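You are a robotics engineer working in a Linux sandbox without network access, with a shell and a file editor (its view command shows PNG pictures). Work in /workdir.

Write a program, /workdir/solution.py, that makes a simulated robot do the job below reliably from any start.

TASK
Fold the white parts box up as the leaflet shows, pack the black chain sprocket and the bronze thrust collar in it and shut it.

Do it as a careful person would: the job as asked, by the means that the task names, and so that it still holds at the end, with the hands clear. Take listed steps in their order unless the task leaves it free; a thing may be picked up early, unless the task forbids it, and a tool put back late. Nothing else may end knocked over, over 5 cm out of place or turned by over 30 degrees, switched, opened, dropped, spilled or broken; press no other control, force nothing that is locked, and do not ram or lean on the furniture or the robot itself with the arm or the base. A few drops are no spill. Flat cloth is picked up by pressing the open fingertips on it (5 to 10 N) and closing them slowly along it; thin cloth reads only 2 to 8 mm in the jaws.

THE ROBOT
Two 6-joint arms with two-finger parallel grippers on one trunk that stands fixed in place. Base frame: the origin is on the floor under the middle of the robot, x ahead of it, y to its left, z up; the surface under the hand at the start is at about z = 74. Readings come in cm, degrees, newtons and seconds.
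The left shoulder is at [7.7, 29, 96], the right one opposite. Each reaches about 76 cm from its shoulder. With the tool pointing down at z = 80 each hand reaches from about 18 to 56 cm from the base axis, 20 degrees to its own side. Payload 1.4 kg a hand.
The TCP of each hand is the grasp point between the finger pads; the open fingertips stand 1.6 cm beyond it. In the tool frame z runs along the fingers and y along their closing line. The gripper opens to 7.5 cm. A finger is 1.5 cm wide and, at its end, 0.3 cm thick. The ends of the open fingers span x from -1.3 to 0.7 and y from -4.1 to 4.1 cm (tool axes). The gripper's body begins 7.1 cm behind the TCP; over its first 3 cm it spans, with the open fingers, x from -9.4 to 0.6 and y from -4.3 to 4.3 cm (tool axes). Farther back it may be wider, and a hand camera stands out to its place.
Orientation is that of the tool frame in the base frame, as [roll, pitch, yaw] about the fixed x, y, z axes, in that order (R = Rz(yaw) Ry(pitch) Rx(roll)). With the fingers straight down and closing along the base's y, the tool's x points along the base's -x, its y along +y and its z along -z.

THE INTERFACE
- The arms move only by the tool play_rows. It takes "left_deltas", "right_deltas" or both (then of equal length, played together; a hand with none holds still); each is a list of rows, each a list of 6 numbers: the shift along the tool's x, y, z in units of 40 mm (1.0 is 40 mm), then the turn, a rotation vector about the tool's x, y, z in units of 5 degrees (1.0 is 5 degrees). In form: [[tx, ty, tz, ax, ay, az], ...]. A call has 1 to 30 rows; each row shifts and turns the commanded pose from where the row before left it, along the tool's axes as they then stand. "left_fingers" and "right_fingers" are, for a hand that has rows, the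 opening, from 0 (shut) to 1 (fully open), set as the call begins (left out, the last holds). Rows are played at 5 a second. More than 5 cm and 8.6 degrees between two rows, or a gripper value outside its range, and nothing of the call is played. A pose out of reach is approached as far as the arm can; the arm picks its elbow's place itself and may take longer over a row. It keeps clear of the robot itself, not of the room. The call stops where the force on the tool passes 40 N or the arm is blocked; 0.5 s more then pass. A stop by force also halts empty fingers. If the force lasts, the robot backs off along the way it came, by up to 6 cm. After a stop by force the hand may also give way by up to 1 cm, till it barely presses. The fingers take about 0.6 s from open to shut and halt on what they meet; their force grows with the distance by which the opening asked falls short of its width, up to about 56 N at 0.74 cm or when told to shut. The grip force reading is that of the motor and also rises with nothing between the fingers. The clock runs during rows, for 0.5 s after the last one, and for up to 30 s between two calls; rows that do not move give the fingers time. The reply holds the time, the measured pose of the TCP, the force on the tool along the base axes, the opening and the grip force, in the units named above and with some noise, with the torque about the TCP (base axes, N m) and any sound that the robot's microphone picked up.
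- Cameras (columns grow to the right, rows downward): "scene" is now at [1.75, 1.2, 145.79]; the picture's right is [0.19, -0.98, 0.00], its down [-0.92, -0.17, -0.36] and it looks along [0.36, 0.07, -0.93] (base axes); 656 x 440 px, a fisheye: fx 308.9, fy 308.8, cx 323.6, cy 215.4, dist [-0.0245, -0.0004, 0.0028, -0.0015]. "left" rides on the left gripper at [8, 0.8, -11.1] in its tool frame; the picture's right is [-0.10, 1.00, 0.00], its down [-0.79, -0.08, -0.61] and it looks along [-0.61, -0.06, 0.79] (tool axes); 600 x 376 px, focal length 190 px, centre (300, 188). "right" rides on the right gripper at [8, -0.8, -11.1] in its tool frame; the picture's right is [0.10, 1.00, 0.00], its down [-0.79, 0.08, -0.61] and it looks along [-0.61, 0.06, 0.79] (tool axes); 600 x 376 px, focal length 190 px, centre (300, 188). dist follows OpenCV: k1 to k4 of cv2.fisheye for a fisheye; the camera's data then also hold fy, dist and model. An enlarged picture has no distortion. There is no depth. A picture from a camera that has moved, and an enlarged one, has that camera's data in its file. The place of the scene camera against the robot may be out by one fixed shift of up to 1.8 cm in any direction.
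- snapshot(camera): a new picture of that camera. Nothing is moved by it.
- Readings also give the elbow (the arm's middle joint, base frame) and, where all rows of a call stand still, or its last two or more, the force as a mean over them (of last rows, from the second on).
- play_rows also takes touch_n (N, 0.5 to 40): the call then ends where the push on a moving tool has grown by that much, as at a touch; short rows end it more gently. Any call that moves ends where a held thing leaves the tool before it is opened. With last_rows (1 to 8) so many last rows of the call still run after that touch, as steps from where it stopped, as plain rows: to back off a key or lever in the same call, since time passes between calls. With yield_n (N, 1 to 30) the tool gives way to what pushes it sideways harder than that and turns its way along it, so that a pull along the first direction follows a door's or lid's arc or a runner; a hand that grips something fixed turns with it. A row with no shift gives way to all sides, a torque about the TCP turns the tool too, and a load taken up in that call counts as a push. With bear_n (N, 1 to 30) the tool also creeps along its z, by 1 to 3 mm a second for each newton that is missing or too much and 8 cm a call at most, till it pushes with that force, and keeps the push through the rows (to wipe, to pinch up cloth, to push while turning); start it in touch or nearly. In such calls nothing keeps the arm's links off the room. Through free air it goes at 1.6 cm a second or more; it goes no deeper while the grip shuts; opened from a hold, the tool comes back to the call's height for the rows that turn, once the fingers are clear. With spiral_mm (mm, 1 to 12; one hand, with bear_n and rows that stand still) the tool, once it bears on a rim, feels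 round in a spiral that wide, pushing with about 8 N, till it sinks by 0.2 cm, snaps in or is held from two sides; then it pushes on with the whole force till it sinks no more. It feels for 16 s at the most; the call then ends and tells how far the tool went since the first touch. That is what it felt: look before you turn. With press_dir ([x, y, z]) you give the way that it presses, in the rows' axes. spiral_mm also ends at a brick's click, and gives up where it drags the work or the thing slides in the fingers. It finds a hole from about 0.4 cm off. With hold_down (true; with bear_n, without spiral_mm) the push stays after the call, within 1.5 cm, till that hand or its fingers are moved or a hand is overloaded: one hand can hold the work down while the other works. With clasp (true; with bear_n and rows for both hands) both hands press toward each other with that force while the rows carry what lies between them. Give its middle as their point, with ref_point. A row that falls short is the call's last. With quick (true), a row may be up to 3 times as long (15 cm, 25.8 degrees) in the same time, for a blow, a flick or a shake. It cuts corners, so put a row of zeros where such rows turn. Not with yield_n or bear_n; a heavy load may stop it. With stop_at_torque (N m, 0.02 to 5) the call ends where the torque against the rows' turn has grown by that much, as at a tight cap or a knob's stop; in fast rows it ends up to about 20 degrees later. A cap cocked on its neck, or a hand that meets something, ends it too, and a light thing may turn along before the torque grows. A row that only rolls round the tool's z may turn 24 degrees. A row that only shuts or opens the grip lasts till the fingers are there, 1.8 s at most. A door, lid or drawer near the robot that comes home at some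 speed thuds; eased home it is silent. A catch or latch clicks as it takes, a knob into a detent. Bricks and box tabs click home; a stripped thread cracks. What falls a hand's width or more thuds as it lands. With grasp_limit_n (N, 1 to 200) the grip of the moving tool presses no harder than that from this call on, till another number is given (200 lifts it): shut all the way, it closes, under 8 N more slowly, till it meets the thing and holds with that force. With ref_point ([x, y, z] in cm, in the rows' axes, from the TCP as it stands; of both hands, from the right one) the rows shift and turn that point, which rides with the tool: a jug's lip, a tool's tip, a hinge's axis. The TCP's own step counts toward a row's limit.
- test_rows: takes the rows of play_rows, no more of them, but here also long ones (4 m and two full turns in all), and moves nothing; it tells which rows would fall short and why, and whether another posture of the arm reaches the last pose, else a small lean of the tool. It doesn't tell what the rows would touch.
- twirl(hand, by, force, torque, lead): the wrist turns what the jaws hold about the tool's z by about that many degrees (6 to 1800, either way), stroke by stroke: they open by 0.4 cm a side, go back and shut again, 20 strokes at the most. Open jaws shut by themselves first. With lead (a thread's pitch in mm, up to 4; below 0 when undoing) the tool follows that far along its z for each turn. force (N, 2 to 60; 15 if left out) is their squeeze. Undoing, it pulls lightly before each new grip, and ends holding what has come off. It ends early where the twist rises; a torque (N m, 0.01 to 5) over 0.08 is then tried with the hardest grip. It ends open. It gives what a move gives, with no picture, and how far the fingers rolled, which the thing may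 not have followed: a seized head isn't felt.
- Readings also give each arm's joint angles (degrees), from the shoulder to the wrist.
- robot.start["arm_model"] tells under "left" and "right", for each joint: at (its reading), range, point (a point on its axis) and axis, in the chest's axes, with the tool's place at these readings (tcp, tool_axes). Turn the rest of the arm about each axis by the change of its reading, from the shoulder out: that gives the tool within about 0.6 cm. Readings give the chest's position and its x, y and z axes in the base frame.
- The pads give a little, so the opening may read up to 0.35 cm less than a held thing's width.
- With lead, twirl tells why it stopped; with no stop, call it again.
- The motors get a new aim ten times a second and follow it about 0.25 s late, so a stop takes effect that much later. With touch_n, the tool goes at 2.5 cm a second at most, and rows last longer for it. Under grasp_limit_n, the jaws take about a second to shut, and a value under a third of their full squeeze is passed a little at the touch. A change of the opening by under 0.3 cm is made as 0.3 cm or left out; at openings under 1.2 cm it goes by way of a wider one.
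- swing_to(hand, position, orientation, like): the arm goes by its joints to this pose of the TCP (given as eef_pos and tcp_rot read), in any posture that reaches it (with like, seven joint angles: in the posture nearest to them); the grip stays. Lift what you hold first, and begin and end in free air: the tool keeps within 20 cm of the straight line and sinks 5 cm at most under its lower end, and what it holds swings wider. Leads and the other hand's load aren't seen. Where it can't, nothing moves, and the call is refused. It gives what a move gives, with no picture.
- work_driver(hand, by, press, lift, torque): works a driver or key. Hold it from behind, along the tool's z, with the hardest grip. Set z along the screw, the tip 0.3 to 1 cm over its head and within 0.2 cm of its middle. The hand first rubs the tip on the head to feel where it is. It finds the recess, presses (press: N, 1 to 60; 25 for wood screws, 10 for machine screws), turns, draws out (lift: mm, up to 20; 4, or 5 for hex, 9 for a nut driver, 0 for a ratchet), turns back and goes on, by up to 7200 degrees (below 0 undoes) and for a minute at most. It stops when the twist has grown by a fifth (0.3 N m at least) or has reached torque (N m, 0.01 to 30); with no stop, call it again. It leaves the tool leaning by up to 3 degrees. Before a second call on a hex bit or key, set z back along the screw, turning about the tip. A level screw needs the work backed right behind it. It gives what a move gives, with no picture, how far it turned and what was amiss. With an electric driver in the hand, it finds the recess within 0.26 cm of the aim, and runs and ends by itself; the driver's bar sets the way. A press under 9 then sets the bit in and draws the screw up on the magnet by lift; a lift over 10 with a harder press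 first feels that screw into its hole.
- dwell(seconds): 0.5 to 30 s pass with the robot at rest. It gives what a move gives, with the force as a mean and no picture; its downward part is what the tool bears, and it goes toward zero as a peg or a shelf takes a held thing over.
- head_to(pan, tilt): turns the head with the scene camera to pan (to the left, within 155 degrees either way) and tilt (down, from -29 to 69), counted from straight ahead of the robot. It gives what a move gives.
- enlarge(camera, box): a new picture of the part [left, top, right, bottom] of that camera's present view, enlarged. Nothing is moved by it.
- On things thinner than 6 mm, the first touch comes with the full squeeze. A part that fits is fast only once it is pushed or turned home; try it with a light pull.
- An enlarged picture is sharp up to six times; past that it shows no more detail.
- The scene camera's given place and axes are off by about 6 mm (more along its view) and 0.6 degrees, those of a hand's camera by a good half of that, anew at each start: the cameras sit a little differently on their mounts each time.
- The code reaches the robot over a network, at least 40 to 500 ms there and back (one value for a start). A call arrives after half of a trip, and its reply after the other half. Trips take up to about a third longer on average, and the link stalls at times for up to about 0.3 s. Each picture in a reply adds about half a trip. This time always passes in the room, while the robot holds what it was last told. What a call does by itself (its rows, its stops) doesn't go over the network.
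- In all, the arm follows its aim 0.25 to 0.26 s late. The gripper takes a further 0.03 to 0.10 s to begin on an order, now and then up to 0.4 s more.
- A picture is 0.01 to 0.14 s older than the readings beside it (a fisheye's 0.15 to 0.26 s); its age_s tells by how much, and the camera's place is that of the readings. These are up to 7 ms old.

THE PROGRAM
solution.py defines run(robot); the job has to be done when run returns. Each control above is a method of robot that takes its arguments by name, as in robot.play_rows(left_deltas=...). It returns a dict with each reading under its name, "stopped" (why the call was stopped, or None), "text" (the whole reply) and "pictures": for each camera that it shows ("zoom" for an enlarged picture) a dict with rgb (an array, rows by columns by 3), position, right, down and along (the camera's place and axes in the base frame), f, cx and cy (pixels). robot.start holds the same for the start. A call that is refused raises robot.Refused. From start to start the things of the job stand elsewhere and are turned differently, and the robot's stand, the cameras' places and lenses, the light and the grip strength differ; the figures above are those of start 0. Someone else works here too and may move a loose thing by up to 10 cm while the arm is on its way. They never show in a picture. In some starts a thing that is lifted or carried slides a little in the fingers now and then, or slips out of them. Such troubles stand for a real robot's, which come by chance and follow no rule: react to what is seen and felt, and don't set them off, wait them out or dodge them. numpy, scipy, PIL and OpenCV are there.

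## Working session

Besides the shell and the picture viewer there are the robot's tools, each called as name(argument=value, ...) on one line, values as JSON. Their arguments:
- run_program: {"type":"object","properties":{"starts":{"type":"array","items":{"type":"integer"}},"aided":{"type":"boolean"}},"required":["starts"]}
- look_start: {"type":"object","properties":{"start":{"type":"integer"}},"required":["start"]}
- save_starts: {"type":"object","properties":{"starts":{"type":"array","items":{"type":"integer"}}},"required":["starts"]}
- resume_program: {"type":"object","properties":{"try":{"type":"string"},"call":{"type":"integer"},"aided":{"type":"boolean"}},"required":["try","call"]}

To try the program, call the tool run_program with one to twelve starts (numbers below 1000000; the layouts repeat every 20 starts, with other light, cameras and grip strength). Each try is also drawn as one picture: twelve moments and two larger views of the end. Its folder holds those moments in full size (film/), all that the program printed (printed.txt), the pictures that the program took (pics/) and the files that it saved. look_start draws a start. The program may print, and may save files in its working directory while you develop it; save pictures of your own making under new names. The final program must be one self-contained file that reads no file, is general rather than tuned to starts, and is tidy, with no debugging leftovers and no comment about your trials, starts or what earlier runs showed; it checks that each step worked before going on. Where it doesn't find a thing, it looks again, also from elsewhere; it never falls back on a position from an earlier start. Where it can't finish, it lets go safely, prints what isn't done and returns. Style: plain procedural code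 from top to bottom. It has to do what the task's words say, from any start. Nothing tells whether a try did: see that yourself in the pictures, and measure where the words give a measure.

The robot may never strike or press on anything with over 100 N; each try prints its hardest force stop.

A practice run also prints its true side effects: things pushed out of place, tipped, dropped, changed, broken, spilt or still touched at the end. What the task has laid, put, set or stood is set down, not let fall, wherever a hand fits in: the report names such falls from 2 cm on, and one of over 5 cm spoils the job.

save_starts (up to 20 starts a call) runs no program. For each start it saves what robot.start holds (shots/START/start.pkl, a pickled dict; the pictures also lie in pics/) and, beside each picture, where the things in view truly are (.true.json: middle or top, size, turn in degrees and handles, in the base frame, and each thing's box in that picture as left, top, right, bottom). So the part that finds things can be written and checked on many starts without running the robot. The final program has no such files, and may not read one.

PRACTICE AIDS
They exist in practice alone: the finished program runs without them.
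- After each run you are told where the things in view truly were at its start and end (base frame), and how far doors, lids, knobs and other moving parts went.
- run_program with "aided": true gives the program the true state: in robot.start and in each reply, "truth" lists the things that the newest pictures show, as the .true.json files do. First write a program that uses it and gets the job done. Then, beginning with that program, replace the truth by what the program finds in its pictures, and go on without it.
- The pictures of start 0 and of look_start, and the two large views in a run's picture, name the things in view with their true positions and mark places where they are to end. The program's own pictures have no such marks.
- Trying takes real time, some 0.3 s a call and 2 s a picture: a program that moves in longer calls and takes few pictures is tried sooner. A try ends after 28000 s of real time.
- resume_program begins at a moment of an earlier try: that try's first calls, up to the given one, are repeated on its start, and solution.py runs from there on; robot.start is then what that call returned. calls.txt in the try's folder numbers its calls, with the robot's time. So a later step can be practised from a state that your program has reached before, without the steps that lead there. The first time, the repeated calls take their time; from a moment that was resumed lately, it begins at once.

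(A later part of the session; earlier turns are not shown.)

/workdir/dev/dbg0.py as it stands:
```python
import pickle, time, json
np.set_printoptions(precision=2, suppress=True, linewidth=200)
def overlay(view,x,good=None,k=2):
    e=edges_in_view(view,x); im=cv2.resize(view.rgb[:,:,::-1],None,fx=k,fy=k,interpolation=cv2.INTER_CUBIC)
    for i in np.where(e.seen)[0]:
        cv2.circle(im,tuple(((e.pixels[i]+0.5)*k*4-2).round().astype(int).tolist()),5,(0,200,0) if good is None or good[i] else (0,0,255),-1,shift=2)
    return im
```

```bash
cd /workdir; ls; ls src; wc -l src/*; cat b.sh; cat tmp/run_all.py; cat tmp/run_force.py; cat tmp/run_new.py; cat tmp/roll.sh
```

```text
__pycache__
b.sh
ck.py
dev
dry.py
mont.py
pics
runs
shots
solution.py
src
src_038
src_039
src_041
src_042
src_048
src_049
src_058
src_075
src_082
src_083
src_087
src_094
src_095
src_098
src_103
src_105
src_109
src_112
src_113
start0
tmp
tr.sh
trace.txt
a_arm.py
b_box.py
c_motion.py
d_vision.py
e_plan.py
f_look.py
g_fold.py
h_two.py
i_rise.py
k_pack.py
l_lid.py
m_steps.py
n_main.py
z_run.py
  136 src/a_arm.py
  113 src/b_box.py
  200 src/c_motion.py
  298 src/d_vision.py
  162 src/e_plan.py
  156 src/f_look.py
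  137 src/g_fold.py
  231 src/h_two.py
  166 src/i_rise.py
  172 src/k_pack.py
  123 src/l_lid.py
   17 src/m_steps.py
   37 src/n_main.py
   19 src/z_run.py
 1967 total
#!/bin/bash
# dev build: all parts + debugging aids + stdin
cd /workdir; cat src/[a-y]_*.py dev/dbg0.py dev/dbg1.py - > solution.py
def run(robot):
    global RETRY, AIDED
    RETRY=True; AIDED=False
    finish(lambda:(begin(robot),do_steps(0,99)))
_snap=snap_tabs
def snap_tabs(way):
    if FORCE and not hasattr(S,'forced'):
        S.forced=True; trace('FORCED ABORT')
        arm,(point,R)=way.arm,astride(way); top=(point+R@(PLATE-TIP),R); S.heard=''
        move(arm,[astride(way,0.3)],opening=0,rows=8,force=[0,0,-3],grasp_limit_n=15)
        move(arm,[top],PLATE,rows=12,force=[0,0,0]); move(arm,[astride(way)],opening=3,rows=3)
        return 'click' in S.heard
    return _snap(way)
_survey=survey
def survey(view):
    global FORCE
    FORCE=np.degrees(S.x[2])%360>8 and np.degrees(S.x[2])%360<60; _survey(view)
_play2=play
def play(arm,aims,**k):
    _play2(arm,aims,**k)
    f=sys._getframe(1)
    while f.f_code.co_name in('move','glide','<listcomp>','play'): f=f.f_back
    if (f.f_code.co_name,f.f_lineno-f.f_code.co_firstlineno) in ZOOMS: zoom((0,14,9),170)
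ZOOMS={('push_back_up',9),('push_back_up',11),('turn_wing',6),('turn_wing',9),('bend_flap',11),('bend_flap',14)}
def run(robot):
    def body():
        restore(robot,pick(robot)); do_steps(FIRST)
    finish(body)
#!/bin/bash
a=$(grep -n "CHECKPOINT 7" runs/$1_start$2/trace.txt | cut -d: -f1); b=$(grep -n "CHECKPOINT 8" runs/$1_start$2/trace.txt | cut -d: -f1)
sed -n "$a,${b:-\$}p" runs/$1_start$2/trace.txt | grep -v "park:\|rise:\|travel:\|touch_down:\|let_go" | sed 's/  */ /g; s/e[-+]+=[0-9]* //g; s/\[ /[/g; s/ \]/]/g; s/\. / /g; s/\.\]/]/g' | cut -c1-${3:-165}
```

```bash
cd /workdir; cat src/a_arm.py src/b_box.py src/c_motion.py
```

```text
"""Folds the white parts box, packs the sprocket and the collar in it and shuts it.

Lengths are in cm. The box frame has its origin on the table under the middle of the
box's floor, u across the box, v towards the lid and w up.
"""
from contextlib import suppress
from functools import partial
from itertools import product
from types import SimpleNamespace

import cv2
import numpy as np
from scipy.ndimage import map_coordinates
from scipy.spatial.transform import Rotation

TABLE = 74.0
HANDS = ("left", "right")
S = SimpleNamespace()  # the robot, its arms and the estimate of the scene


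class Failed(Exception):
    """A step that can't be finished."""


# ---------------------------------------------------------------- arm geometry

JOINTS = [0, 1, 3, 4, 5, 6]  # the real joints among the seven that are read
OPEN = 7.5


def spin(axis, angle):
    """Rotation about x, y or z (0, 1, 2) by an angle or an array of angles."""
    R = np.zeros(np.shape(angle) + (3, 3))
    i, j = (axis + 1) % 3, (axis + 2) % 3
    R[..., axis, axis] = 1
    R[..., i, i] = R[..., j, j] = np.cos(angle)
    R[..., j, i] = np.sin(angle)
    R[..., i, j] = -np.sin(angle)
    return R


def matrix(vector):
    return Rotation.from_rotvec(vector).as_matrix()


def rotvec(R):
    return Rotation.from_matrix(R).as_rotvec()


def norm(vectors):
    return np.linalg.norm(vectors, axis=-1)


def make_arm(start, hand):
    """Link lengths and joint ranges from the robot's own arm model."""
    model = start["arm_model"][hand]
    point, axis = np.array(model["point"])[JOINTS], np.array(model["axis"])[JOINTS]
    at = np.radians(model["at"])[JOINTS]
    wrist = point[5] + (point[4] - point[5]) @ axis[5] * axis[5]
    fore = point[3] - point[2]
    return SimpleNamespace(
        hand=hand,
        loaded=False,
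        adrift=False,
        sign=axis[0, 2],
        base=np.r_[point[0, :2], point[1, 2]] + np.round(start["chest position"], 1),
        links=np.array([norm((point[1] - point[0])[:2]), norm(point[2] - point[1]),
                        norm(fore), norm(wrist - point[3])]),
        bend=at[1] + at[2] - np.arctan2(norm(fore[:2]), fore[2]),
        wrist=np.array(model["tool_axes"]) @ (wrist - model["tcp"]),
        limits=np.radians(model["range"])[JOINTS])


def forward(arm, q):
    """The joints' points and axes, the TCP and the tool's axes for joint angles q (..., 6)."""
    q1, q2, q3, q4, q5, q6 = np.moveaxis(q, -1, 0)
    plane = spin(2, arm.sign * q1)
    points = [arm.base + 0 * plane[..., 0]]
    for length, pitch in zip(arm.links, (np.pi / 2, q2, q2 + q3 - arm.bend, q2 + q3 + q4)):
        points.append(points[-1] + length * (plane @ spin(1, pitch))[..., 2])
    pitched = plane @ spin(1, q2 + q3 + q4)
    R = pitched @ spin(0, arm.sign * (q5 - np.pi / 2)) @ spin(2, arm.sign * q6)
    axes = [arm.sign * plane[..., 2], plane[..., 1], plane[..., 1], plane[..., 1],
            arm.sign * pitched[..., 0], arm.sign * R[..., 2]]
    return np.stack(points + points[-1:], -2), np.stack(axes, -2), points[-1] - R @ arm.wrist, R


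def inverse(arm, p, R):
    """Joint angles for TCP poses, without regard to the joints' ranges."""
    shoulder, upper, fore, drop = arm.links
    W = p + R @ arm.wrist - arm.base
    azimuth = np.arctan2(W[..., 1], W[..., 0])
    M = spin(2, -azimuth) @ R
    pitch = np.arctan2(M[..., 0, 2], M[..., 2, 2]) % (2 * np.pi)
    r = norm(W[..., :2]) - shoulder - drop * np.sin(pitch)
    z = W[..., 2] - drop * np.cos(pitch)
    elbow = np.arccos(np.clip((r * r + z * z - upper ** 2 - fore ** 2) / (2 * upper * fore), -1, 1))
    q2 = np.arctan2(r, z) - np.arctan2(fore * np.sin(elbow), upper + fore * np.cos(elbow))
    q3 = elbow + arm.bend
    return np.stack([arm.sign * azimuth, q2, q3, pitch - q2 - q3,
                     np.pi / 2 - arm.sign * np.arcsin(M[..., 1, 2]),
                     arm.sign * np.arctan2(M[..., 1, 0], M[..., 1, 1])], -1)


def slack(arm, q):
    """How far (degrees) the joints are from their stops and the elbow from being stretched."""
    room = np.minimum(q - arm.limits[:, 0], arm.limits[:, 1] - q).min(-1)
    return np.degrees(np.minimum(room, q[..., 2] - arm.bend - 0.25))


def sag(arm, q):
    """By how much the links hang off the motors' angles under their weight."""
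    points, axes, p, R = forward(arm, q)
    tool = p + R @ [-4.4, 0, -10]
    loads = np.stack([tool, points[..., 3, :], tool, tool, tool, tool], -2)
    torque = (np.cross(loads - points, [0, 0, -0.01]) * axes).sum(-1)
    return np.radians([0, 3, 0, 8.5, 6, 0]) * torque


def balls(arm, q, opening):
    """Spheres (x, y, z, radius) that fill out the gripper, the wrist and the arm."""
    finger = [(0.05, 0.12, 1.2, 0.45), (0.1, 0.3, -1, 0.6), (-2, 0.3, -1, 0.6), (-0.2, 0.6, -3.5, 0.9),
              (-2.2, 0.6, -3.5, 0.9), (-4.2, 0.6, -3.5, 0.9), (-0.5, 1.2, -6, 1.2), (-3.2, 1.2, -6, 1.2),
              (-5.8, 1.2, -6, 1.2), (-8.4, 1.2, -6.4, 1.2)]
    tool = [(x, side * (opening / 2 + y), z, r) for x, y, z, r in finger for side in (1, -1)]
    tool += [(x, y, -8.6, 1.5) for x in (-8.2, -5.7, -3.2, -0.7) for y in (-3.4, 0, 3.4)]
    tool += [(-4.4, 0, z, 3.2) for z in (-11, -14, -17)]
    tool = np.array(tool + [(8.7, 0, -12, 1.8), (1.5, 0, -12.3, 0.6), (4.5, 0, -12.3, 0.6)])
    points, axes, p, R = forward(arm, q)
    shoulder, elbow, knuckle, wrist = np.moveaxis(points[..., 1:5, :], -2, 0)
    centres = [wrist - 2.4 * arm.sign * axes[..., 4, :], (wrist + knuckle) / 2]
    centres += [elbow + (knuckle - elbow) * t for t in np.linspace(0, 1, 7)]
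    centres += [shoulder + (elbow - shoulder) * t for t in (0.3, 0.5, 0.7, 0.85)]
    centres = np.concatenate([p[..., None, :] + tool[:, :3] @ np.swapaxes(R, -1, -2),
                              np.stack(centres, -2)], -2)
    return centres, np.r_[tool[:, 3], 3.0, 3.0, [3.5] * 11]


# ---------------------------------------------------------------- the blank

HALF_CARD = 0.15


def mirrored(half):
    return half + [(-u, v) for u, v in reversed(half)]


def make_panels():
    """Each panel: its parent, a point on its crease, the way it lies from there, its outline."""
    panels = {
        "floor": (None, (0, 0), (0, 1), mirrored([(7.65, -7.65), (7.65, 7.65)])),
        "front": ("floor", (0, -7.65), (0, -1), mirrored([(7.82, -13.19), (7.82, -7.65)])),
        "top": ("front", (0, -13.19), (0, -1), mirrored([(7.45, -13.84), (7.45, -13.19)])),
        "inner": ("top", (0, -13.84), (0, -1), mirrored([(7.1, -19.2), (7.42, -13.84)])),
        "back": ("floor", (0, 7.65), (0, 1), mirrored([(7.66, 7.65), (7.66, 13.14)])),
        "lid": ("back", (0, 13.14), (0, 1), mirrored([(7.25, 13.14), (7.25, 27.49)])),
        "flap": ("lid", (0, 27.49), (0, 1), mirrored([(6.76, 27.49), (5.56, 32.2)]))}
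    side = [(7.65, -7.35), (13.17, -7.35), (13.17, 7.35), (7.65, 7.35)]
    ear = [(8.0, 7.35), (12.98, 7.35), (12.98, 11.33), (11.98, 13.35), (8.0, 13.35)]
    wing = [(7.22, 13.84), (8.14, 14.04), (9.23, 14.77), (10.57, 16.43), (11.9, 19.0), (11.9, 25.05),
            (7.22, 26.89)]
    for s in (-1, 1):
        panels["side", s] = ("floor", (s * 7.65, 0), (s, 0), np.array(side)[::s] * (s, 1))
        panels["wing", s] = ("lid", (s * 7.22, 0), (s, 0), np.array(wing)[::s] * (s, 1))
        for t in (-1, 1):
            panels["ear", s, t] = (("side", s), (0, t * 7.35), (0, t), np.array(ear)[::s * t] * (s, t))
    return panels


PANELS = make_panels()
NAMES = list(PANELS)


def lineage(name):
    return [] if name is None else [name] + lineage(PANELS[name][0])


MOVES = np.array([[crease in lineage(name) for crease in NAMES] for name in NAMES])


def list_edges(step=0.5):
    """Points along the floor's slots, both rims of all cut edges and the creases; their normals and panels."""
    points, normals = [], []
    for s in (-1, 1):
        points += [(s * u, -7 - 0.24 * t, HALF_CARD) for u in np.arange(2.8, 5.7, step) for t in (-1, 1)]
        normals += [(0, t, 0) for _ in np.arange(2.8, 5.7, step) for t in (-1, 1)]
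        points += [(s * 4.2 - 1.8 * t, -7, HALF_CARD) for t in (-1, 1)] * 4
        normals += [(t, 0, 0) for t in (-1, 1)] * 4
    owners = [0] * len(points)
    for k, (name, (_, _, _, outline)) in enumerate(PANELS.items()):
        creases = [PANELS[other][1:3] for other in NAMES[1:] if name in (other, PANELS[other][0])]
        for a, b in zip(np.array(outline), np.roll(outline, -1, axis=0)):
            length = norm(b - a)
            folded = any(max(abs((a - at) @ out), abs((b - at) @ out)) < 0.1 for at, out in creases)
            count = int(length / step / (1 + 0.5 * folded)) * (length > 1)
            for t in (np.arange(count) + 0.8) / (count + 0.6):
                u, v = a + (b - a) * t
                tab = name == "inner" and v < -19.19 and 2.2 < abs(u) < 6.1
                if not tab or 2.8 < abs(u) < 5.5:
                    for w in (0,) if folded else (HALF_CARD, -HALF_CARD):
                        points.append((u, v - 0.3 * tab, w))
                        normals.append(((b - a)[1] / length, (a - b)[0] / length, 0))
                        owners.append(k)
    return np.array(points), np.array(normals), np.array(owners)


EDGE, EDGE_OUT, EDGE_PANEL = list_edges()
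EDGE_FOLDED = EDGE[:, 2] == 0

# The estimate: the box's x, y and yaw, its creases' angles, each arm's joint offsets and camera
# mount, the scene camera's mount, and the play of the joints in the newest picture.
POSE = slice(0, 3)
CREASES = slice(3, 17)
MOUNT = {"left": slice(17, 29), "right": slice(29, 41), "scene": slice(41, 47)}
PLAY = slice(47, 53)
SLOT = {name: 2 + k for k, name in enumerate(NAMES)}


def angle(name):
    return np.degrees(S.x[SLOT[name]])


def lid_slope():
    """The lid's angle to the table: 0 where it lies open, 180 where it is shut."""
    return angle("back") + angle("lid")


def lid_up():
    return 25 < lid_slope() < 170


def assume(names, degrees):
    S.x[[SLOT[name] for name in names]] = np.radians(degrees)


def panel_frames(x):
    """For each panel, the rotation and shift from the flat blank to the room, and its crease."""
    turns, shifts = [spin(2, x[2])], [np.array([x[0], x[1], TABLE + HALF_CARD])]
    axes, pivots = [np.array([0, 0, 1.0])], [shifts[0]]
    for name in NAMES[1:]:
        parent, at, out, _ = PANELS[name]
        R, t = turns[NAMES.index(parent)], shifts[NAMES.index(parent)]
        at, axis = np.array([*at, 0]), np.array([out[1], -out[0], 0.0])
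        fold = spin(int(out[0] != 0), x[SLOT[name]] * axis.sum())
        turns.append(R @ fold)
        shifts.append(t + R @ (at - fold @ at))
        axes.append(R @ axis)
        pivots.append(t + R @ at)
    return np.array(turns), np.array(shifts), np.array(axes), np.array(pivots)


# ---------------------------------------------------------------- moving the arms

LAG_UP = np.radians([0.42, 1.12, 0.85, 1.25, 1.1, 0.9])  # how far friction makes the joints trail
LAG_DOWN = np.radians([0.45, 1.45, 1.05, 1.3, 1.1, 1.0])
BACKLASH = np.array([0.42, 0.08, 0.04, 0.03, 0.13, 0.07])  # the links trail by this share of it again
STIFFNESS = np.array([70, 80, 80, 10, 10, 10]) * 100.0  # N cm per radian
DOWN = np.diag([-1.0, 1, -1])
OVER_LID = 24  # the height at which the fingertips clear the raised lid
TIP = np.array([0.05, 0, 1.6])  # between the fingertips, in the tool frame


def other(arm):
    return S.arms[HANDS[arm.hand == "left"]]


def read(reply):
    """Takes in the readings of a reply."""
    for hand, arm in S.arms.items():
        R = Rotation.from_euler("xyz", reply[hand + "_tcp_rot"], degrees=True).as_matrix()
        arm.q = inverse(arm, np.array(reply[hand + "_eef_pos"]), R)
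        arm.opening, arm.felt = reply[hand + "_opening"], np.array(reply[hand + "_force"])
        if reply["stopped"]:
            arm.sent, arm.adrift = arm.q, True
    return reply


def to_room(points, R):
    """Poses in the box frame as poses in the room."""
    turn = spin(2, S.x[2])
    return np.array(points, float) @ turn.T + [S.x[0], S.x[1], TABLE], turn @ R


def to_box(point, R):
    turn = spin(2, S.x[2])
    return (point - [S.x[0], S.x[1], TABLE]) @ turn, turn.T @ R


def aims_for(arm, points, R, at=TIP):
    """The joint readings at which the tool's point `at` truly is at these poses in the room."""
    q = inverse(arm, points - R @ at, R)
    return q - S.x[MOUNT[arm.hand]][:6] - sag(arm, q)


def pose_at(arm, aim, at=TIP):
    _, _, p, R = forward(arm, link_angles(arm, aim, 0, S.x))
    return p + R @ at, R


def where(arm, at=TIP):
    """Where a point of the tool is now, in the box frame."""
    _, _, p, R = forward(arm, link_angles(arm, arm.q, arm.sent - arm.q, S.x))
    return (p + R @ at - [S.x[0], S.x[1], TABLE]) @ spin(2, S.x[2])


def straight(start, poses, speed, turn_speed):
    """A pose for each row along straight lines from start through these poses."""
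    points, turns = [], []
    for (p0, R0), (p1, R1) in zip([start] + poses, poses):
        turn = rotvec(R0.T @ R1)
        count = int(max(norm(p1 - p0) / speed, np.degrees(norm(turn)) / turn_speed) * 5) + 1
        shares = np.arange(1, count + 1)[:, None] / count
        points.append(p0 + (p1 - p0) * shares)
        turns.append(R0 @ matrix(turn * shares))
    return np.concatenate(points), np.concatenate(turns)


def rows_for(arm, aims, force=None, at=TIP):
    """The rows that run the joints through these aims, leading them by their lag and by the force to be given."""
    if slack(arm, np.array(aims)).min() < -2:
        raise Failed(f"a pose is out of the {arm.hand} arm's reach")
    start_force = arm.force
    arm.force = start_force if force is None else spin(2, S.x[2]) @ force
    rows, (_, _, p0, R0) = [], forward(arm, arm.sent)
    for k, aim in enumerate(aims):
        points, axes, p, R = forward(arm, aim)
        push = start_force + (arm.force - start_force) * (k + 1) / len(aims)
        give = np.cross(axes, p + R @ at - points) @ push / STIFFNESS
        arm.lag = np.clip(arm.lag + 12 * (aim - arm.aim), -LAG_DOWN, LAG_UP)
        arm.aim, arm.sent = aim, np.clip(aim + arm.lag * (1 + BACKLASH) + give, *arm.limits.T)
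        for p1, R1 in zip(*straight((p0, R0), [forward(arm, arm.sent)[2:]], 24, 42)):
            rows.append(np.r_[(p1 - p0) @ R0 / 4, np.degrees(rotvec(R0.T @ R1)) / 5].tolist())
            p0, R0 = p1, R1
    return rows


def play(arm, aims, opening=None, force=None, at=TIP, **options):
    """Runs an arm through these aims and checks that it gets there."""
    start_force, rows = arm.force, rows_for(arm, aims, force, at)
    if opening is not None:
        options = {arm.hand + "_fingers": float(np.clip(opening / OPEN, 0, 1)), "grasp_limit_n": 200, **options}
    for k in range(0, len(rows), 30):
        reply = read(S.robot.play_rows(**{arm.hand + "_deltas": rows[k:k + 30]}, **options))
        S.heard += reply["text"]
        if "left the tool" in str(reply["stopped"]) and not arm.loaded:  # card that bends away between the fingers
            if norm(other(arm).force):
                play(other(arm), [other(arm).aim] * 2)
            return play(arm, aims[np.argmin(norm(np.array(aims) - arm.q)):], at=at, **options)
        if reply["stopped"]:
            arrived = norm(pose_at(arm, arm.q)[0] - pose_at(arm, arm.aim)[0]) < 1.6
            if arrived and "blocked" in reply["stopped"] and norm(start_force) + norm(arm.force) > 3:
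                return  # a pressing hand counts as blocked
            arm.aim, arm.force = arm.q, np.zeros(3)
            raise Failed(f"the {arm.hand} hand stopped short: {reply['stopped']}")
        arm.adrift |= "out of reach" in reply["text"]
    if "out of reach" in reply["text"] and norm(pose_at(arm, arm.q)[0] - pose_at(arm, arm.aim)[0]) > 3:
        raise Failed(f"the {arm.hand} hand can't get there")


def move(arm, poses, at=TIP, speed=8, turn_speed=30, rows=0, **options):
    """Takes the tool's point `at` through poses of the box frame, in at least so many rows."""
    way = straight(pose_at(arm, arm.aim, at), [to_room(*pose) for pose in poses], speed, turn_speed)
    aims = list(aims_for(arm, *way, at))
    play(arm, aims + aims[-1:] * max(1, int(rows) - len(aims)), at=at, **options)


def swing(arm, aim):
    """Goes there by the robot's own means, which also sets the commanded pose anew."""
    _, _, p, R = forward(arm, aim)
    try:
        read(S.robot.swing_to(hand=arm.hand, position=p.tolist(), like=np.insert(np.degrees(aim), 2, 0).tolist(),
                              orientation=Rotation.from_matrix(R).as_euler("xyz", degrees=True).tolist()))
    except S.robot.Refused as refusal:
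        raise Failed(f"the {arm.hand} arm finds no way: {refusal}") from refusal
    arm.sent, arm.aim, arm.force, arm.adrift = aim, arm.q, np.zeros(3), False
    arm.lag = np.clip(aim - arm.q, -LAG_DOWN, LAG_UP)


def glide(arm, aim, **options):
    """Goes there through free air, all joints turning evenly; the arm draws back where something is in its way."""
    distance = norm(forward(arm, aim)[2] - forward(arm, arm.aim)[2])
    shares = np.linspace(0, 1, int(max(distance / 4, np.degrees(abs(aim - arm.aim).max()) / 7)) + 2)[1:, None]
    bows = np.arange(4)[:, None, None] * np.sin(np.pi * shares) * np.radians([0, -9, 6, 1, 0, 0])
    paths = arm.aim + (aim - arm.aim) * shares + bows
    centres, radii = balls(arm, paths, OPEN)
    ease = np.minimum((room_gap(centres) - radii).min(2), slack(arm, paths))
    path = paths[np.argmax(np.minimum(ease, 2).sum(1) - 0.3 * np.arange(4))]
    play(arm, list(path) + [aim], force=np.zeros(3), **options)


def pointing(heading, lean=0, towards=0):
    """The tool pointing down, its camera towards heading, its top leaning that way (degrees)."""
    axis = spin(2, np.radians(towards))[:, 1]
    return matrix(axis * np.radians(lean)) @ spin(2, np.radians(heading + 180)) @ DOWN


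def in_range(arm, aims):
    """The nearest aims with the elbow a little bent and the joints off their stops."""
    stretch = np.maximum(arm.bend + 0.3 - aims[..., 2:3], 0)
    return np.clip(aims + stretch * [0, -0.5, 1, -0.5, 0, 0], *(arm.limits + [0.03, -0.03]).T)


def rise(arm, height):
    """Lifts the fingertips straight up to that height over the table, if they are lower."""
    point, R = pose_at(arm, arm.aim)
    if point[2] < TABLE + height - 0.5:
        aims = aims_for(arm, *straight((point, R), [(np.r_[point[:2], TABLE + height], R)], 12, 30))
        play(arm, list(in_range(arm, aims)), force=np.zeros(3))


def parked(arm, wrist):
    """The joints with the hand out of the way at its own side, the last one at this angle."""
    return np.r_[inverse(arm, np.array([27, -38 * arm.sign, 99.0]), DOWN)[:5], wrist]


def lid_between(arm, goal):
    """Whether the raised lid stands on or near a hand's way to this aim."""
    ends = [to_box(*pose_at(arm, aim))[0] for aim in (arm.aim, goal)]
    return lid_up() and np.all(abs(np.linspace(*ends)[:, :2] - [0, 19]) < [20, 16], 1).any()


def park(arm):
    goal = parked(arm, arm.aim[5])
    if norm(goal - arm.aim) > 0.1:
        rise(arm, OVER_LID if lid_between(arm, goal) else S.safe_height)
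        glide(arm, goal)


def travel(arm, point, R, opening, alone=True):
    """Takes a hand over the box's walls, and over the lid if that is in the way, to a pose above the walls."""
    goal = aims_for(arm, *to_room(point, R))
    if alone:
        park(other(arm))
    elif abs(goal[5] - arm.aim[5]) > 0.5:
        glide(arm, parked(arm, goal[5]))
    if norm(pose_at(arm, goal)[0] - pose_at(arm, arm.aim)[0]) > 7 or norm(goal - arm.aim) > 0.5:
        if lid_between(arm, goal):
            rise(arm, OVER_LID)
            glide(arm, in_range(arm, aims_for(arm, *to_room([*point[:2], OVER_LID], R))))
        rise(arm, S.safe_height)
    glide(arm, goal, opening=opening)
    if arm.adrift or norm(where(arm) - point) > 2.5:
        swing(arm, goal)


def touch_down(arm, pose, force, **options):
    """Comes down gently on this pose and presses with that force."""
    move(arm, [(pose[0] + [0, 0, 1], pose[1])], **options)
    move(arm, [pose], speed=1.5, force=[0, 0, -force], rows=6)
```

```bash
cd /workdir; cat src/h_two.py src/m_steps.py src/n_main.py src/z_run.py
```

```text
# ---------------------------------------------------------------- folding with one hand while the other holds the blank

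def on_panel(name, point, angles):
    """A point of the flat blank and its panel's axes, in the box frame, with creases at these angles."""
    x = np.r_[0, 0, 0, S.x[3:]]
    for crease, degrees in angles.items():
        x[SLOT[crease]] = np.radians(degrees)
    turn, shift = (frames[NAMES.index(name)] for frames in panel_frames(x)[:2])
    return turn @ point + shift - [0, 0, TABLE], turn


def on_blank(v, lean):
    """Poses that press on the flat blank at v, leaning towards +v."""
    return [(np.array([0, v, 2 * HALF_CARD]) + 2 * pointing(x)[:, 0], pointing(x, lean, 90)) for x in (0, 180)]


def at_front(heading, v=-6.9, height=6.1, u=0):
    """The pose that presses on the rolled wall, with the backs of the fingers nearly level."""
    return np.array([u, v, height]), pointing(heading, 38, heading + 180)


def over(pose):
    """The pose drawn back along the fingers until they clear the walls."""
    point, R = pose
    return point - R[:, 2] * (8 - point[2]) / -R[2, 2], R


def hold_blank(way):
    holder = other(way.arm)
    travel(holder, *over(way.hold), 0, alone=False)
    touch_down(holder, way.hold, 12)


def release_blank(way):
    move(other(way.arm), [(way.hold[0] + [0, 0, 0.5], way.hold[1])], force=[0, 0, 0], rows=2)
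    move(other(way.arm), [over(way.hold)])
    park(other(way.arm))


SIDE_LEAST = 74
EAR_START = 32  # closing the open fingers at this angle takes a straight ear along
EAR_END = {-1: 147, 1: 151}  # how far the front and the back ears are overbent
EAR_LEAST = {-1: 78, 1: 82}  # a back ear that stands out farther jams the back wall
BACK_EARS = ("ear", -1, 1), ("ear", 1, 1)


def on_ear(work, degrees, up=0):
    """The pose with the fingers astride the ear's top edge."""
    _, s, t = work.name
    point, turn = on_panel(work.name, [s * (11.3 + up), t * 11.1, 0], {work.name: degrees, ("side", s): 82 + up})
    x, z = np.array([0, work.facing, 0]), np.array([-s, 0, 0])
    return point, turn @ np.c_[x, np.cross(z, x), z]


def ways_to_turn(ear, holds):
    """Each way to turn an ear while the other hand takes one of these holds."""
    ways = []
    for arm, facing, hold in product(S.arms.values(), (-1, 1), holds):
        way = SimpleNamespace(arm=arm, name=ear, facing=facing, hold=hold)
        held = [on_ear(way, x) for x in (EAR_START, 90, EAR_END[ear[2]])]
        free = [on_ear(way, x, 6) for x in (EAR_START, 90)]
        way.poses, way.ready = [(arm, held + free, 3.5), (other(arm), [hold] * 3 + [over(hold)] * 2, 0)], free[0]
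        ways.append(way)
    return ways


def turn_ear(way):
    """Turns an ear in by its top edge and holds it overbent."""
    arm, name = way.arm, way.name
    start, end = max(angle(name), EAR_START), EAR_END[name[2]]
    rest, (point, R) = KEPT * end, on_ear(way, end)
    S.doubt = {name: (0, 115)}
    hold_blank(way)
    move(arm, [on_ear(way, start, up) for up in (6, 3, 0)], opening=OPEN if start < 60 else 4)
    move(arm, [on_ear(way, start)], opening=0, rows=4, grasp_limit_n=20)
    move(arm, [on_ear(way, x) for x in arc(start, end, 7.5)], turn_speed=40)
    short = (point - where(arm)) @ R[:, 1]
    move(arm, [(point + np.clip(short, -1.2, 1.2) * R[:, 1], R)], rows=HOLD_ROWS + 3)
    move(arm, [on_ear(way, x) for x in arc(end, rest, 7.5)], turn_speed=40)
    move(arm, [on_ear(way, rest)], opening=3.5, rows=2)
    move(arm, [on_ear(way, rest, 6)])
    release_blank(way)
    expect(name, rest)


def fold_ear(ways):
    """Turns an ear in until it stays nearly square to its wall."""
    name = ways[0].name
    for spare in (3, 3, 1.5, 0, 0):
        way = arrive(ways)
        if angle(name) > EAR_LEAST[name[2]] + spare:
            return
        if angle(("side", name[1])) < 55:
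            fold_flap(ways_to_fold(("side", name[1])), SIDE_LEAST)
        else:
            turn_ear(way)
    raise Failed(f"the {name} won't stay in")


def mend_ears():
    """Turns the back ears in again where they may have opened, as long as the back wall is down."""
    for ear in BACK_EARS:
        if angle(ear) < EAR_LEAST[1] + 1.5 and angle("back") < 30:
            S.doubt = {**S.doubt, ear: (60, 100)}
            fold_ear(ways_to_turn(ear, [at_front(x, u=-4.5 * ear[1]) for x in (70, 90, 110)]))


# The roll (the sum of the angles of the wall top's two creases), the tool's lean, its opening and its push.
ROLL_PATH = ((45, -40, 5, 0), (70, -40, 5.6, 1.5), (95, -35, 6, 3), (115, -28, 5.8, 4), (130, -20, 5.2, 5),
             (140, -14, 4.6, 5), (150, -8, 3.6, 5))
PLATE = np.array([-8, 0, -6])  # where the gripper's base meets a wall that stands between the fingers


def rocked(way, lean, roll):
    """The tool across the front wall, tipped along it so that its base comes to lie over the wall's top."""
    return leaning(way, lean) @ spin(1, np.radians(np.interp(roll, [45, 140], [0, 24])))


def behind(way, front, roll, lean=-40, opening=0):
    """The pose with the inner fingertip behind the inner wall, or under its end while that is low."""
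    lead = np.interp(roll, [0, 18, 45, 100], [0, 9, 9, 0])
    edge = on_panel("inner", [way.side * np.interp(front, [0, 70], [0, 5.6]), -19.2, -HALF_CARD],
                    {"front": front, "top": roll / 2 - lead, "inner": roll / 2 + lead})[0]
    downward = -slope(way, max(front + roll, 103 + lean))
    depth = np.interp(front + roll, [60, 90, 150, 185], [2, 1.3, 1.3, 2])  # less while the push lifts the box's front
    point = edge + downward * min(depth, (edge[2] - 0.7) / max(-downward[2], 0.01))
    return point + slope(way, lean) * (opening / 2 + 0.25 * (front + roll < 140)), rocked(way, lean, roll)


def astride(way, up=0):
    """The pose with the fingers astride the rolled wall and the gripper's base on its top."""
    return np.array([5.6 * way.side, -7.33, 2.3 + up]), rocked(way, 0, 180)


def on_ears(height):
    """The pose with the backs of the fingers across both back ears. Pressing draws the hand towards the robot."""
    return at_front(270, 5.6, height, 0.35 * np.cos(S.x[2]))


def ways_to_roll():
    ways = []
    for arm, side in product(S.arms.values(), (-1, 1)):
        way = SimpleNamespace(arm=arm, heading=90 - 90 * side, out=np.array([0, -1.0, 0]), side=side)
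        way.ready = np.array([0, -15, 10]), leaning(way, -15)
        poses = [way.ready, behind(way, 0, 18), behind(way, 45, 30), astride(way), astride(way, 6.5)]
        poses += [behind(way, 90, *state[:3]) for state in ROLL_PATH[::2]]
        way.poses = [(arm, poses, 3.5), (other(arm), [on_ears(9.5)] + [on_ears(5.4)] * (len(poses) - 1), 6)]
        ways.append(way)
    return ways


def hold_sides(holder):
    """Presses on both back ears and draws them together, which stands the side walls upright."""
    travel(holder, *on_ears(9.5), OPEN, alone=False)
    look(holder)
    touch_down(holder, on_ears(6.3), 6)
    narrowest = np.interp((angle(("side", -1)) + angle(("side", 1))) / 2, [75, 80], [4.4, 5.2])
    for opening in np.linspace(OPEN, narrowest, 4)[1:]:
        move(holder, [on_ears(3.4 + 0.39 * opening)], opening=opening, force=[0, 0, -12], rows=4)


def raise_front(way):
    """Gets the inner fingertip behind the inner wall and lifts the front wall by it."""
    arm, front, roll = way.arm, angle("front"), angle("top") + angle("inner")
    opening = 6 * (front > 35)
    point, R = behind(way, front, roll, opening=opening)
    move(arm, [(point + [0, -4, 5], R)], opening=opening, rows=6)
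    move(arm, [(point + [0, -2.5, 0.8], R), (point, R)], speed=6)
    states = [(x, roll + (x - front) / 5) for x in arc(front, 70, 12)]
    move(arm, [behind(way, *state, opening=opening) for state in states], speed=5)
    for wider in (2.5, 5) * (not opening):
        move(arm, [behind(way, *states[-1], opening=wider)], opening=wider)


def snap_tabs(way):
    """Bears on the wall's top and pinches the wall again and again till the tabs drop in. Tells whether they did."""
    arm, (point, R) = way.arm, astride(way)
    top, S.heard = (point + R @ (PLATE - TIP), R), ""
    move(arm, [astride(way, 0.3)], opening=0, rows=8, force=[0, 0, -3], grasp_limit_n=15)
    for push, squeeze in ((15, 20), (22, 20), (22, 30), (26, 20), (26, 45)) + ((3, 55), (29, 30), (29, 45)) * 5:
        for opening, force in ((0, push), (1.5, max(push, 15))):  # tabs that bear on the floor slide only unloaded
            with suppress(Failed):
                move(arm, [top], PLATE, 1, rows=5, force=[0, 0, -force], opening=opening, grasp_limit_n=squeeze)
        if "click" in S.heard:
            break
    move(arm, [top], PLATE, rows=3, force=[0, 0, 0])
    move(arm, [astride(way)], opening=3, rows=3)
    return "click" in S.heard


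def unroll(way):
    """Lets the wall spring back. It would stay wedged in the fingers unless they open all the way."""
    for roll, lean, opening, _ in ROLL_PATH[:1:-1]:
        move(way.arm, [behind(way, 90, roll, lean, opening)], opening=opening, force=[0, 0, 0])
    point, R = behind(way, 65, roll, lean, OPEN)
    move(way.arm, [(point, R)], opening=OPEN, rows=4)
    move(way.arm, [(point - 6 * R[:, 2], R)], speed=4)


def roll_over(way):
    """Raises the front wall and rolls the inner wall down over the ears until its tabs click."""
    arm, holder = way.arm, other(way.arm)
    path = [state for state in ROLL_PATH if state[0] > angle("top") + angle("inner")]
    hold_sides(holder)
    S.doubt = {"front": (0, 92), "inner": (0, 130)}
    raise_front(way)
    assume(("front", "top", "inner"), [52, 35, 72])  # where they spring back to
    for roll, lean, opening, push in path:
        move(arm, [behind(way, 90, roll, lean, opening)], speed=3, rows=3, force=[0, 0, -push], opening=opening)
    home = where(arm)[2] < 4.6 and snap_tabs(way)  # a hand that stays higher hasn't got astride the wall
    if home:
        move(arm, [astride(way, 7)])
    else:
        unroll(way)
    move(holder, [on_ears(5.6)], force=[0, 0, 0], rows=2)
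    move(holder, [on_ears(9.5)])
    park(holder)
    if not home:
        raise Failed("the tabs haven't clicked")


def roll_front(ways):
    """Makes the double front wall, unless it stands already: without its tabs it would lean far out."""
    way = arrive(ways)
    if angle("front") < 85:
        roll_over(way)
    assume((("side", -1), ("side", 1), ("ear", -1, -1), ("ear", 1, -1), "top", "inner"), [90, 90, 90, 90, 84, 96])
    S.doubt = dict.fromkeys(BACK_EARS, (60, 100))
    expect("front", 90)


# ---------------------------------------------------------------- the job

def list_steps():
    """Each step's name, its function, the ways to do it and the angles for its flap."""
    far = 1 if np.cos(S.x[2]) > 0 else -1
    steps = [("creasing the inner wall", fold_flap, ways_to_fold("inner", low_only=True), 15)]
    steps += [("raising a side wall", fold_flap, ways_to_fold(("side", s)), SIDE_LEAST) for s in (far, -far)]
    steps += [("turning an ear in", fold_ear, ways_to_turn(("ear", s, t), on_blank(*hold)))
              for t, hold in ((-1, (20, 10)), (1, (-10.5, -30))) for s in (-far, far)]
    steps += [("rolling the front wall", roll_front, ways_to_roll())]
    steps += [("raising the back wall", raise_back, ways_at_lid(poses_to_raise))]
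    steps += [("folding a wing", fold_wing, ways_to_wing(s)) for s in (far, -far)]
    steps += [("folding the lid's flap", bend_flap, ways_at_lid(poses_to_bend))]
    steps += [("packing the parts", pack, ways_to_pack())]
    return steps + [("shutting the lid", shut_lid, ways_at_lid(poses_to_shut))]


def let_go():
    """Eases both hands off whatever they touch and parks them."""
    for arm in sorted(S.arms.values(), key=lambda arm: arm.force[2], reverse=True):
        if arm.loaded and arm.opening > 2:
            point, R = pose_at(arm, arm.aim)
            with suppress(Failed):
                move(arm, [to_box(np.r_[point[:2], TABLE + HUB_GRIP], R)], touch_n=8)
        arm.loaded, (point, R) = False, pose_at(arm, arm.aim)
        if point[2] < TABLE + S.safe_height - 0.5:
            with suppress(Failed):
                move(arm, [to_box(point, R)], opening=arm.opening + 2.5, force=[0, 0, 0], rows=3)
                move(arm, [to_box(point - R[:, 2] * min(4, TABLE + S.safe_height - point[2]), R)])
            with suppress(Failed):
                rise(arm, S.safe_height + 1)
        with suppress(Failed):
            park(arm)
        swing(arm, parked(arm, 0))


def attempt(step, *arguments):
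    """Does a step; where it goes wrong, lets go, finds everything anew and tries again."""
    S.barred = []  # places of the box where a hand hasn't got to its work
    for tries_left in reversed(range(6)):
        try:
            return step(*arguments)
        except Failed as trouble:
            if not tries_left:
                raise
            print(f"{trouble}; trying again")
            if "can't get there" in str(trouble) and tries_left < 5:
                S.barred.append(S.x[POSE].copy())
            let_go()
            with suppress(Failed):
                find_box(12, 30)
            find_parts(len(S.parts))


def run(robot):
    to_do = ["folding the box", "packing the parts", "shutting the lid"]
    try:
        get_ready(robot)
        for arm in S.arms.values():
            attempt(calibrate, arm)
        attempt(put_aside)
        steps = list_steps()
        for k, (_, step, *arguments) in enumerate(steps):
            to_do = [name for name, *_ in steps[k:]]
            S.next_steps = [ways for _, _, ways, *_ in steps[k + 1:]]
            attempt(step, *arguments)
        print("The box is folded, packed and shut.")
    except Exception as trouble:  # whatever it is, the hands have to let go
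        print(f"Stopped, because {trouble}. Not done: {', '.join(to_do)}.")
    with suppress(Failed, robot.Refused):
        let_go()
```

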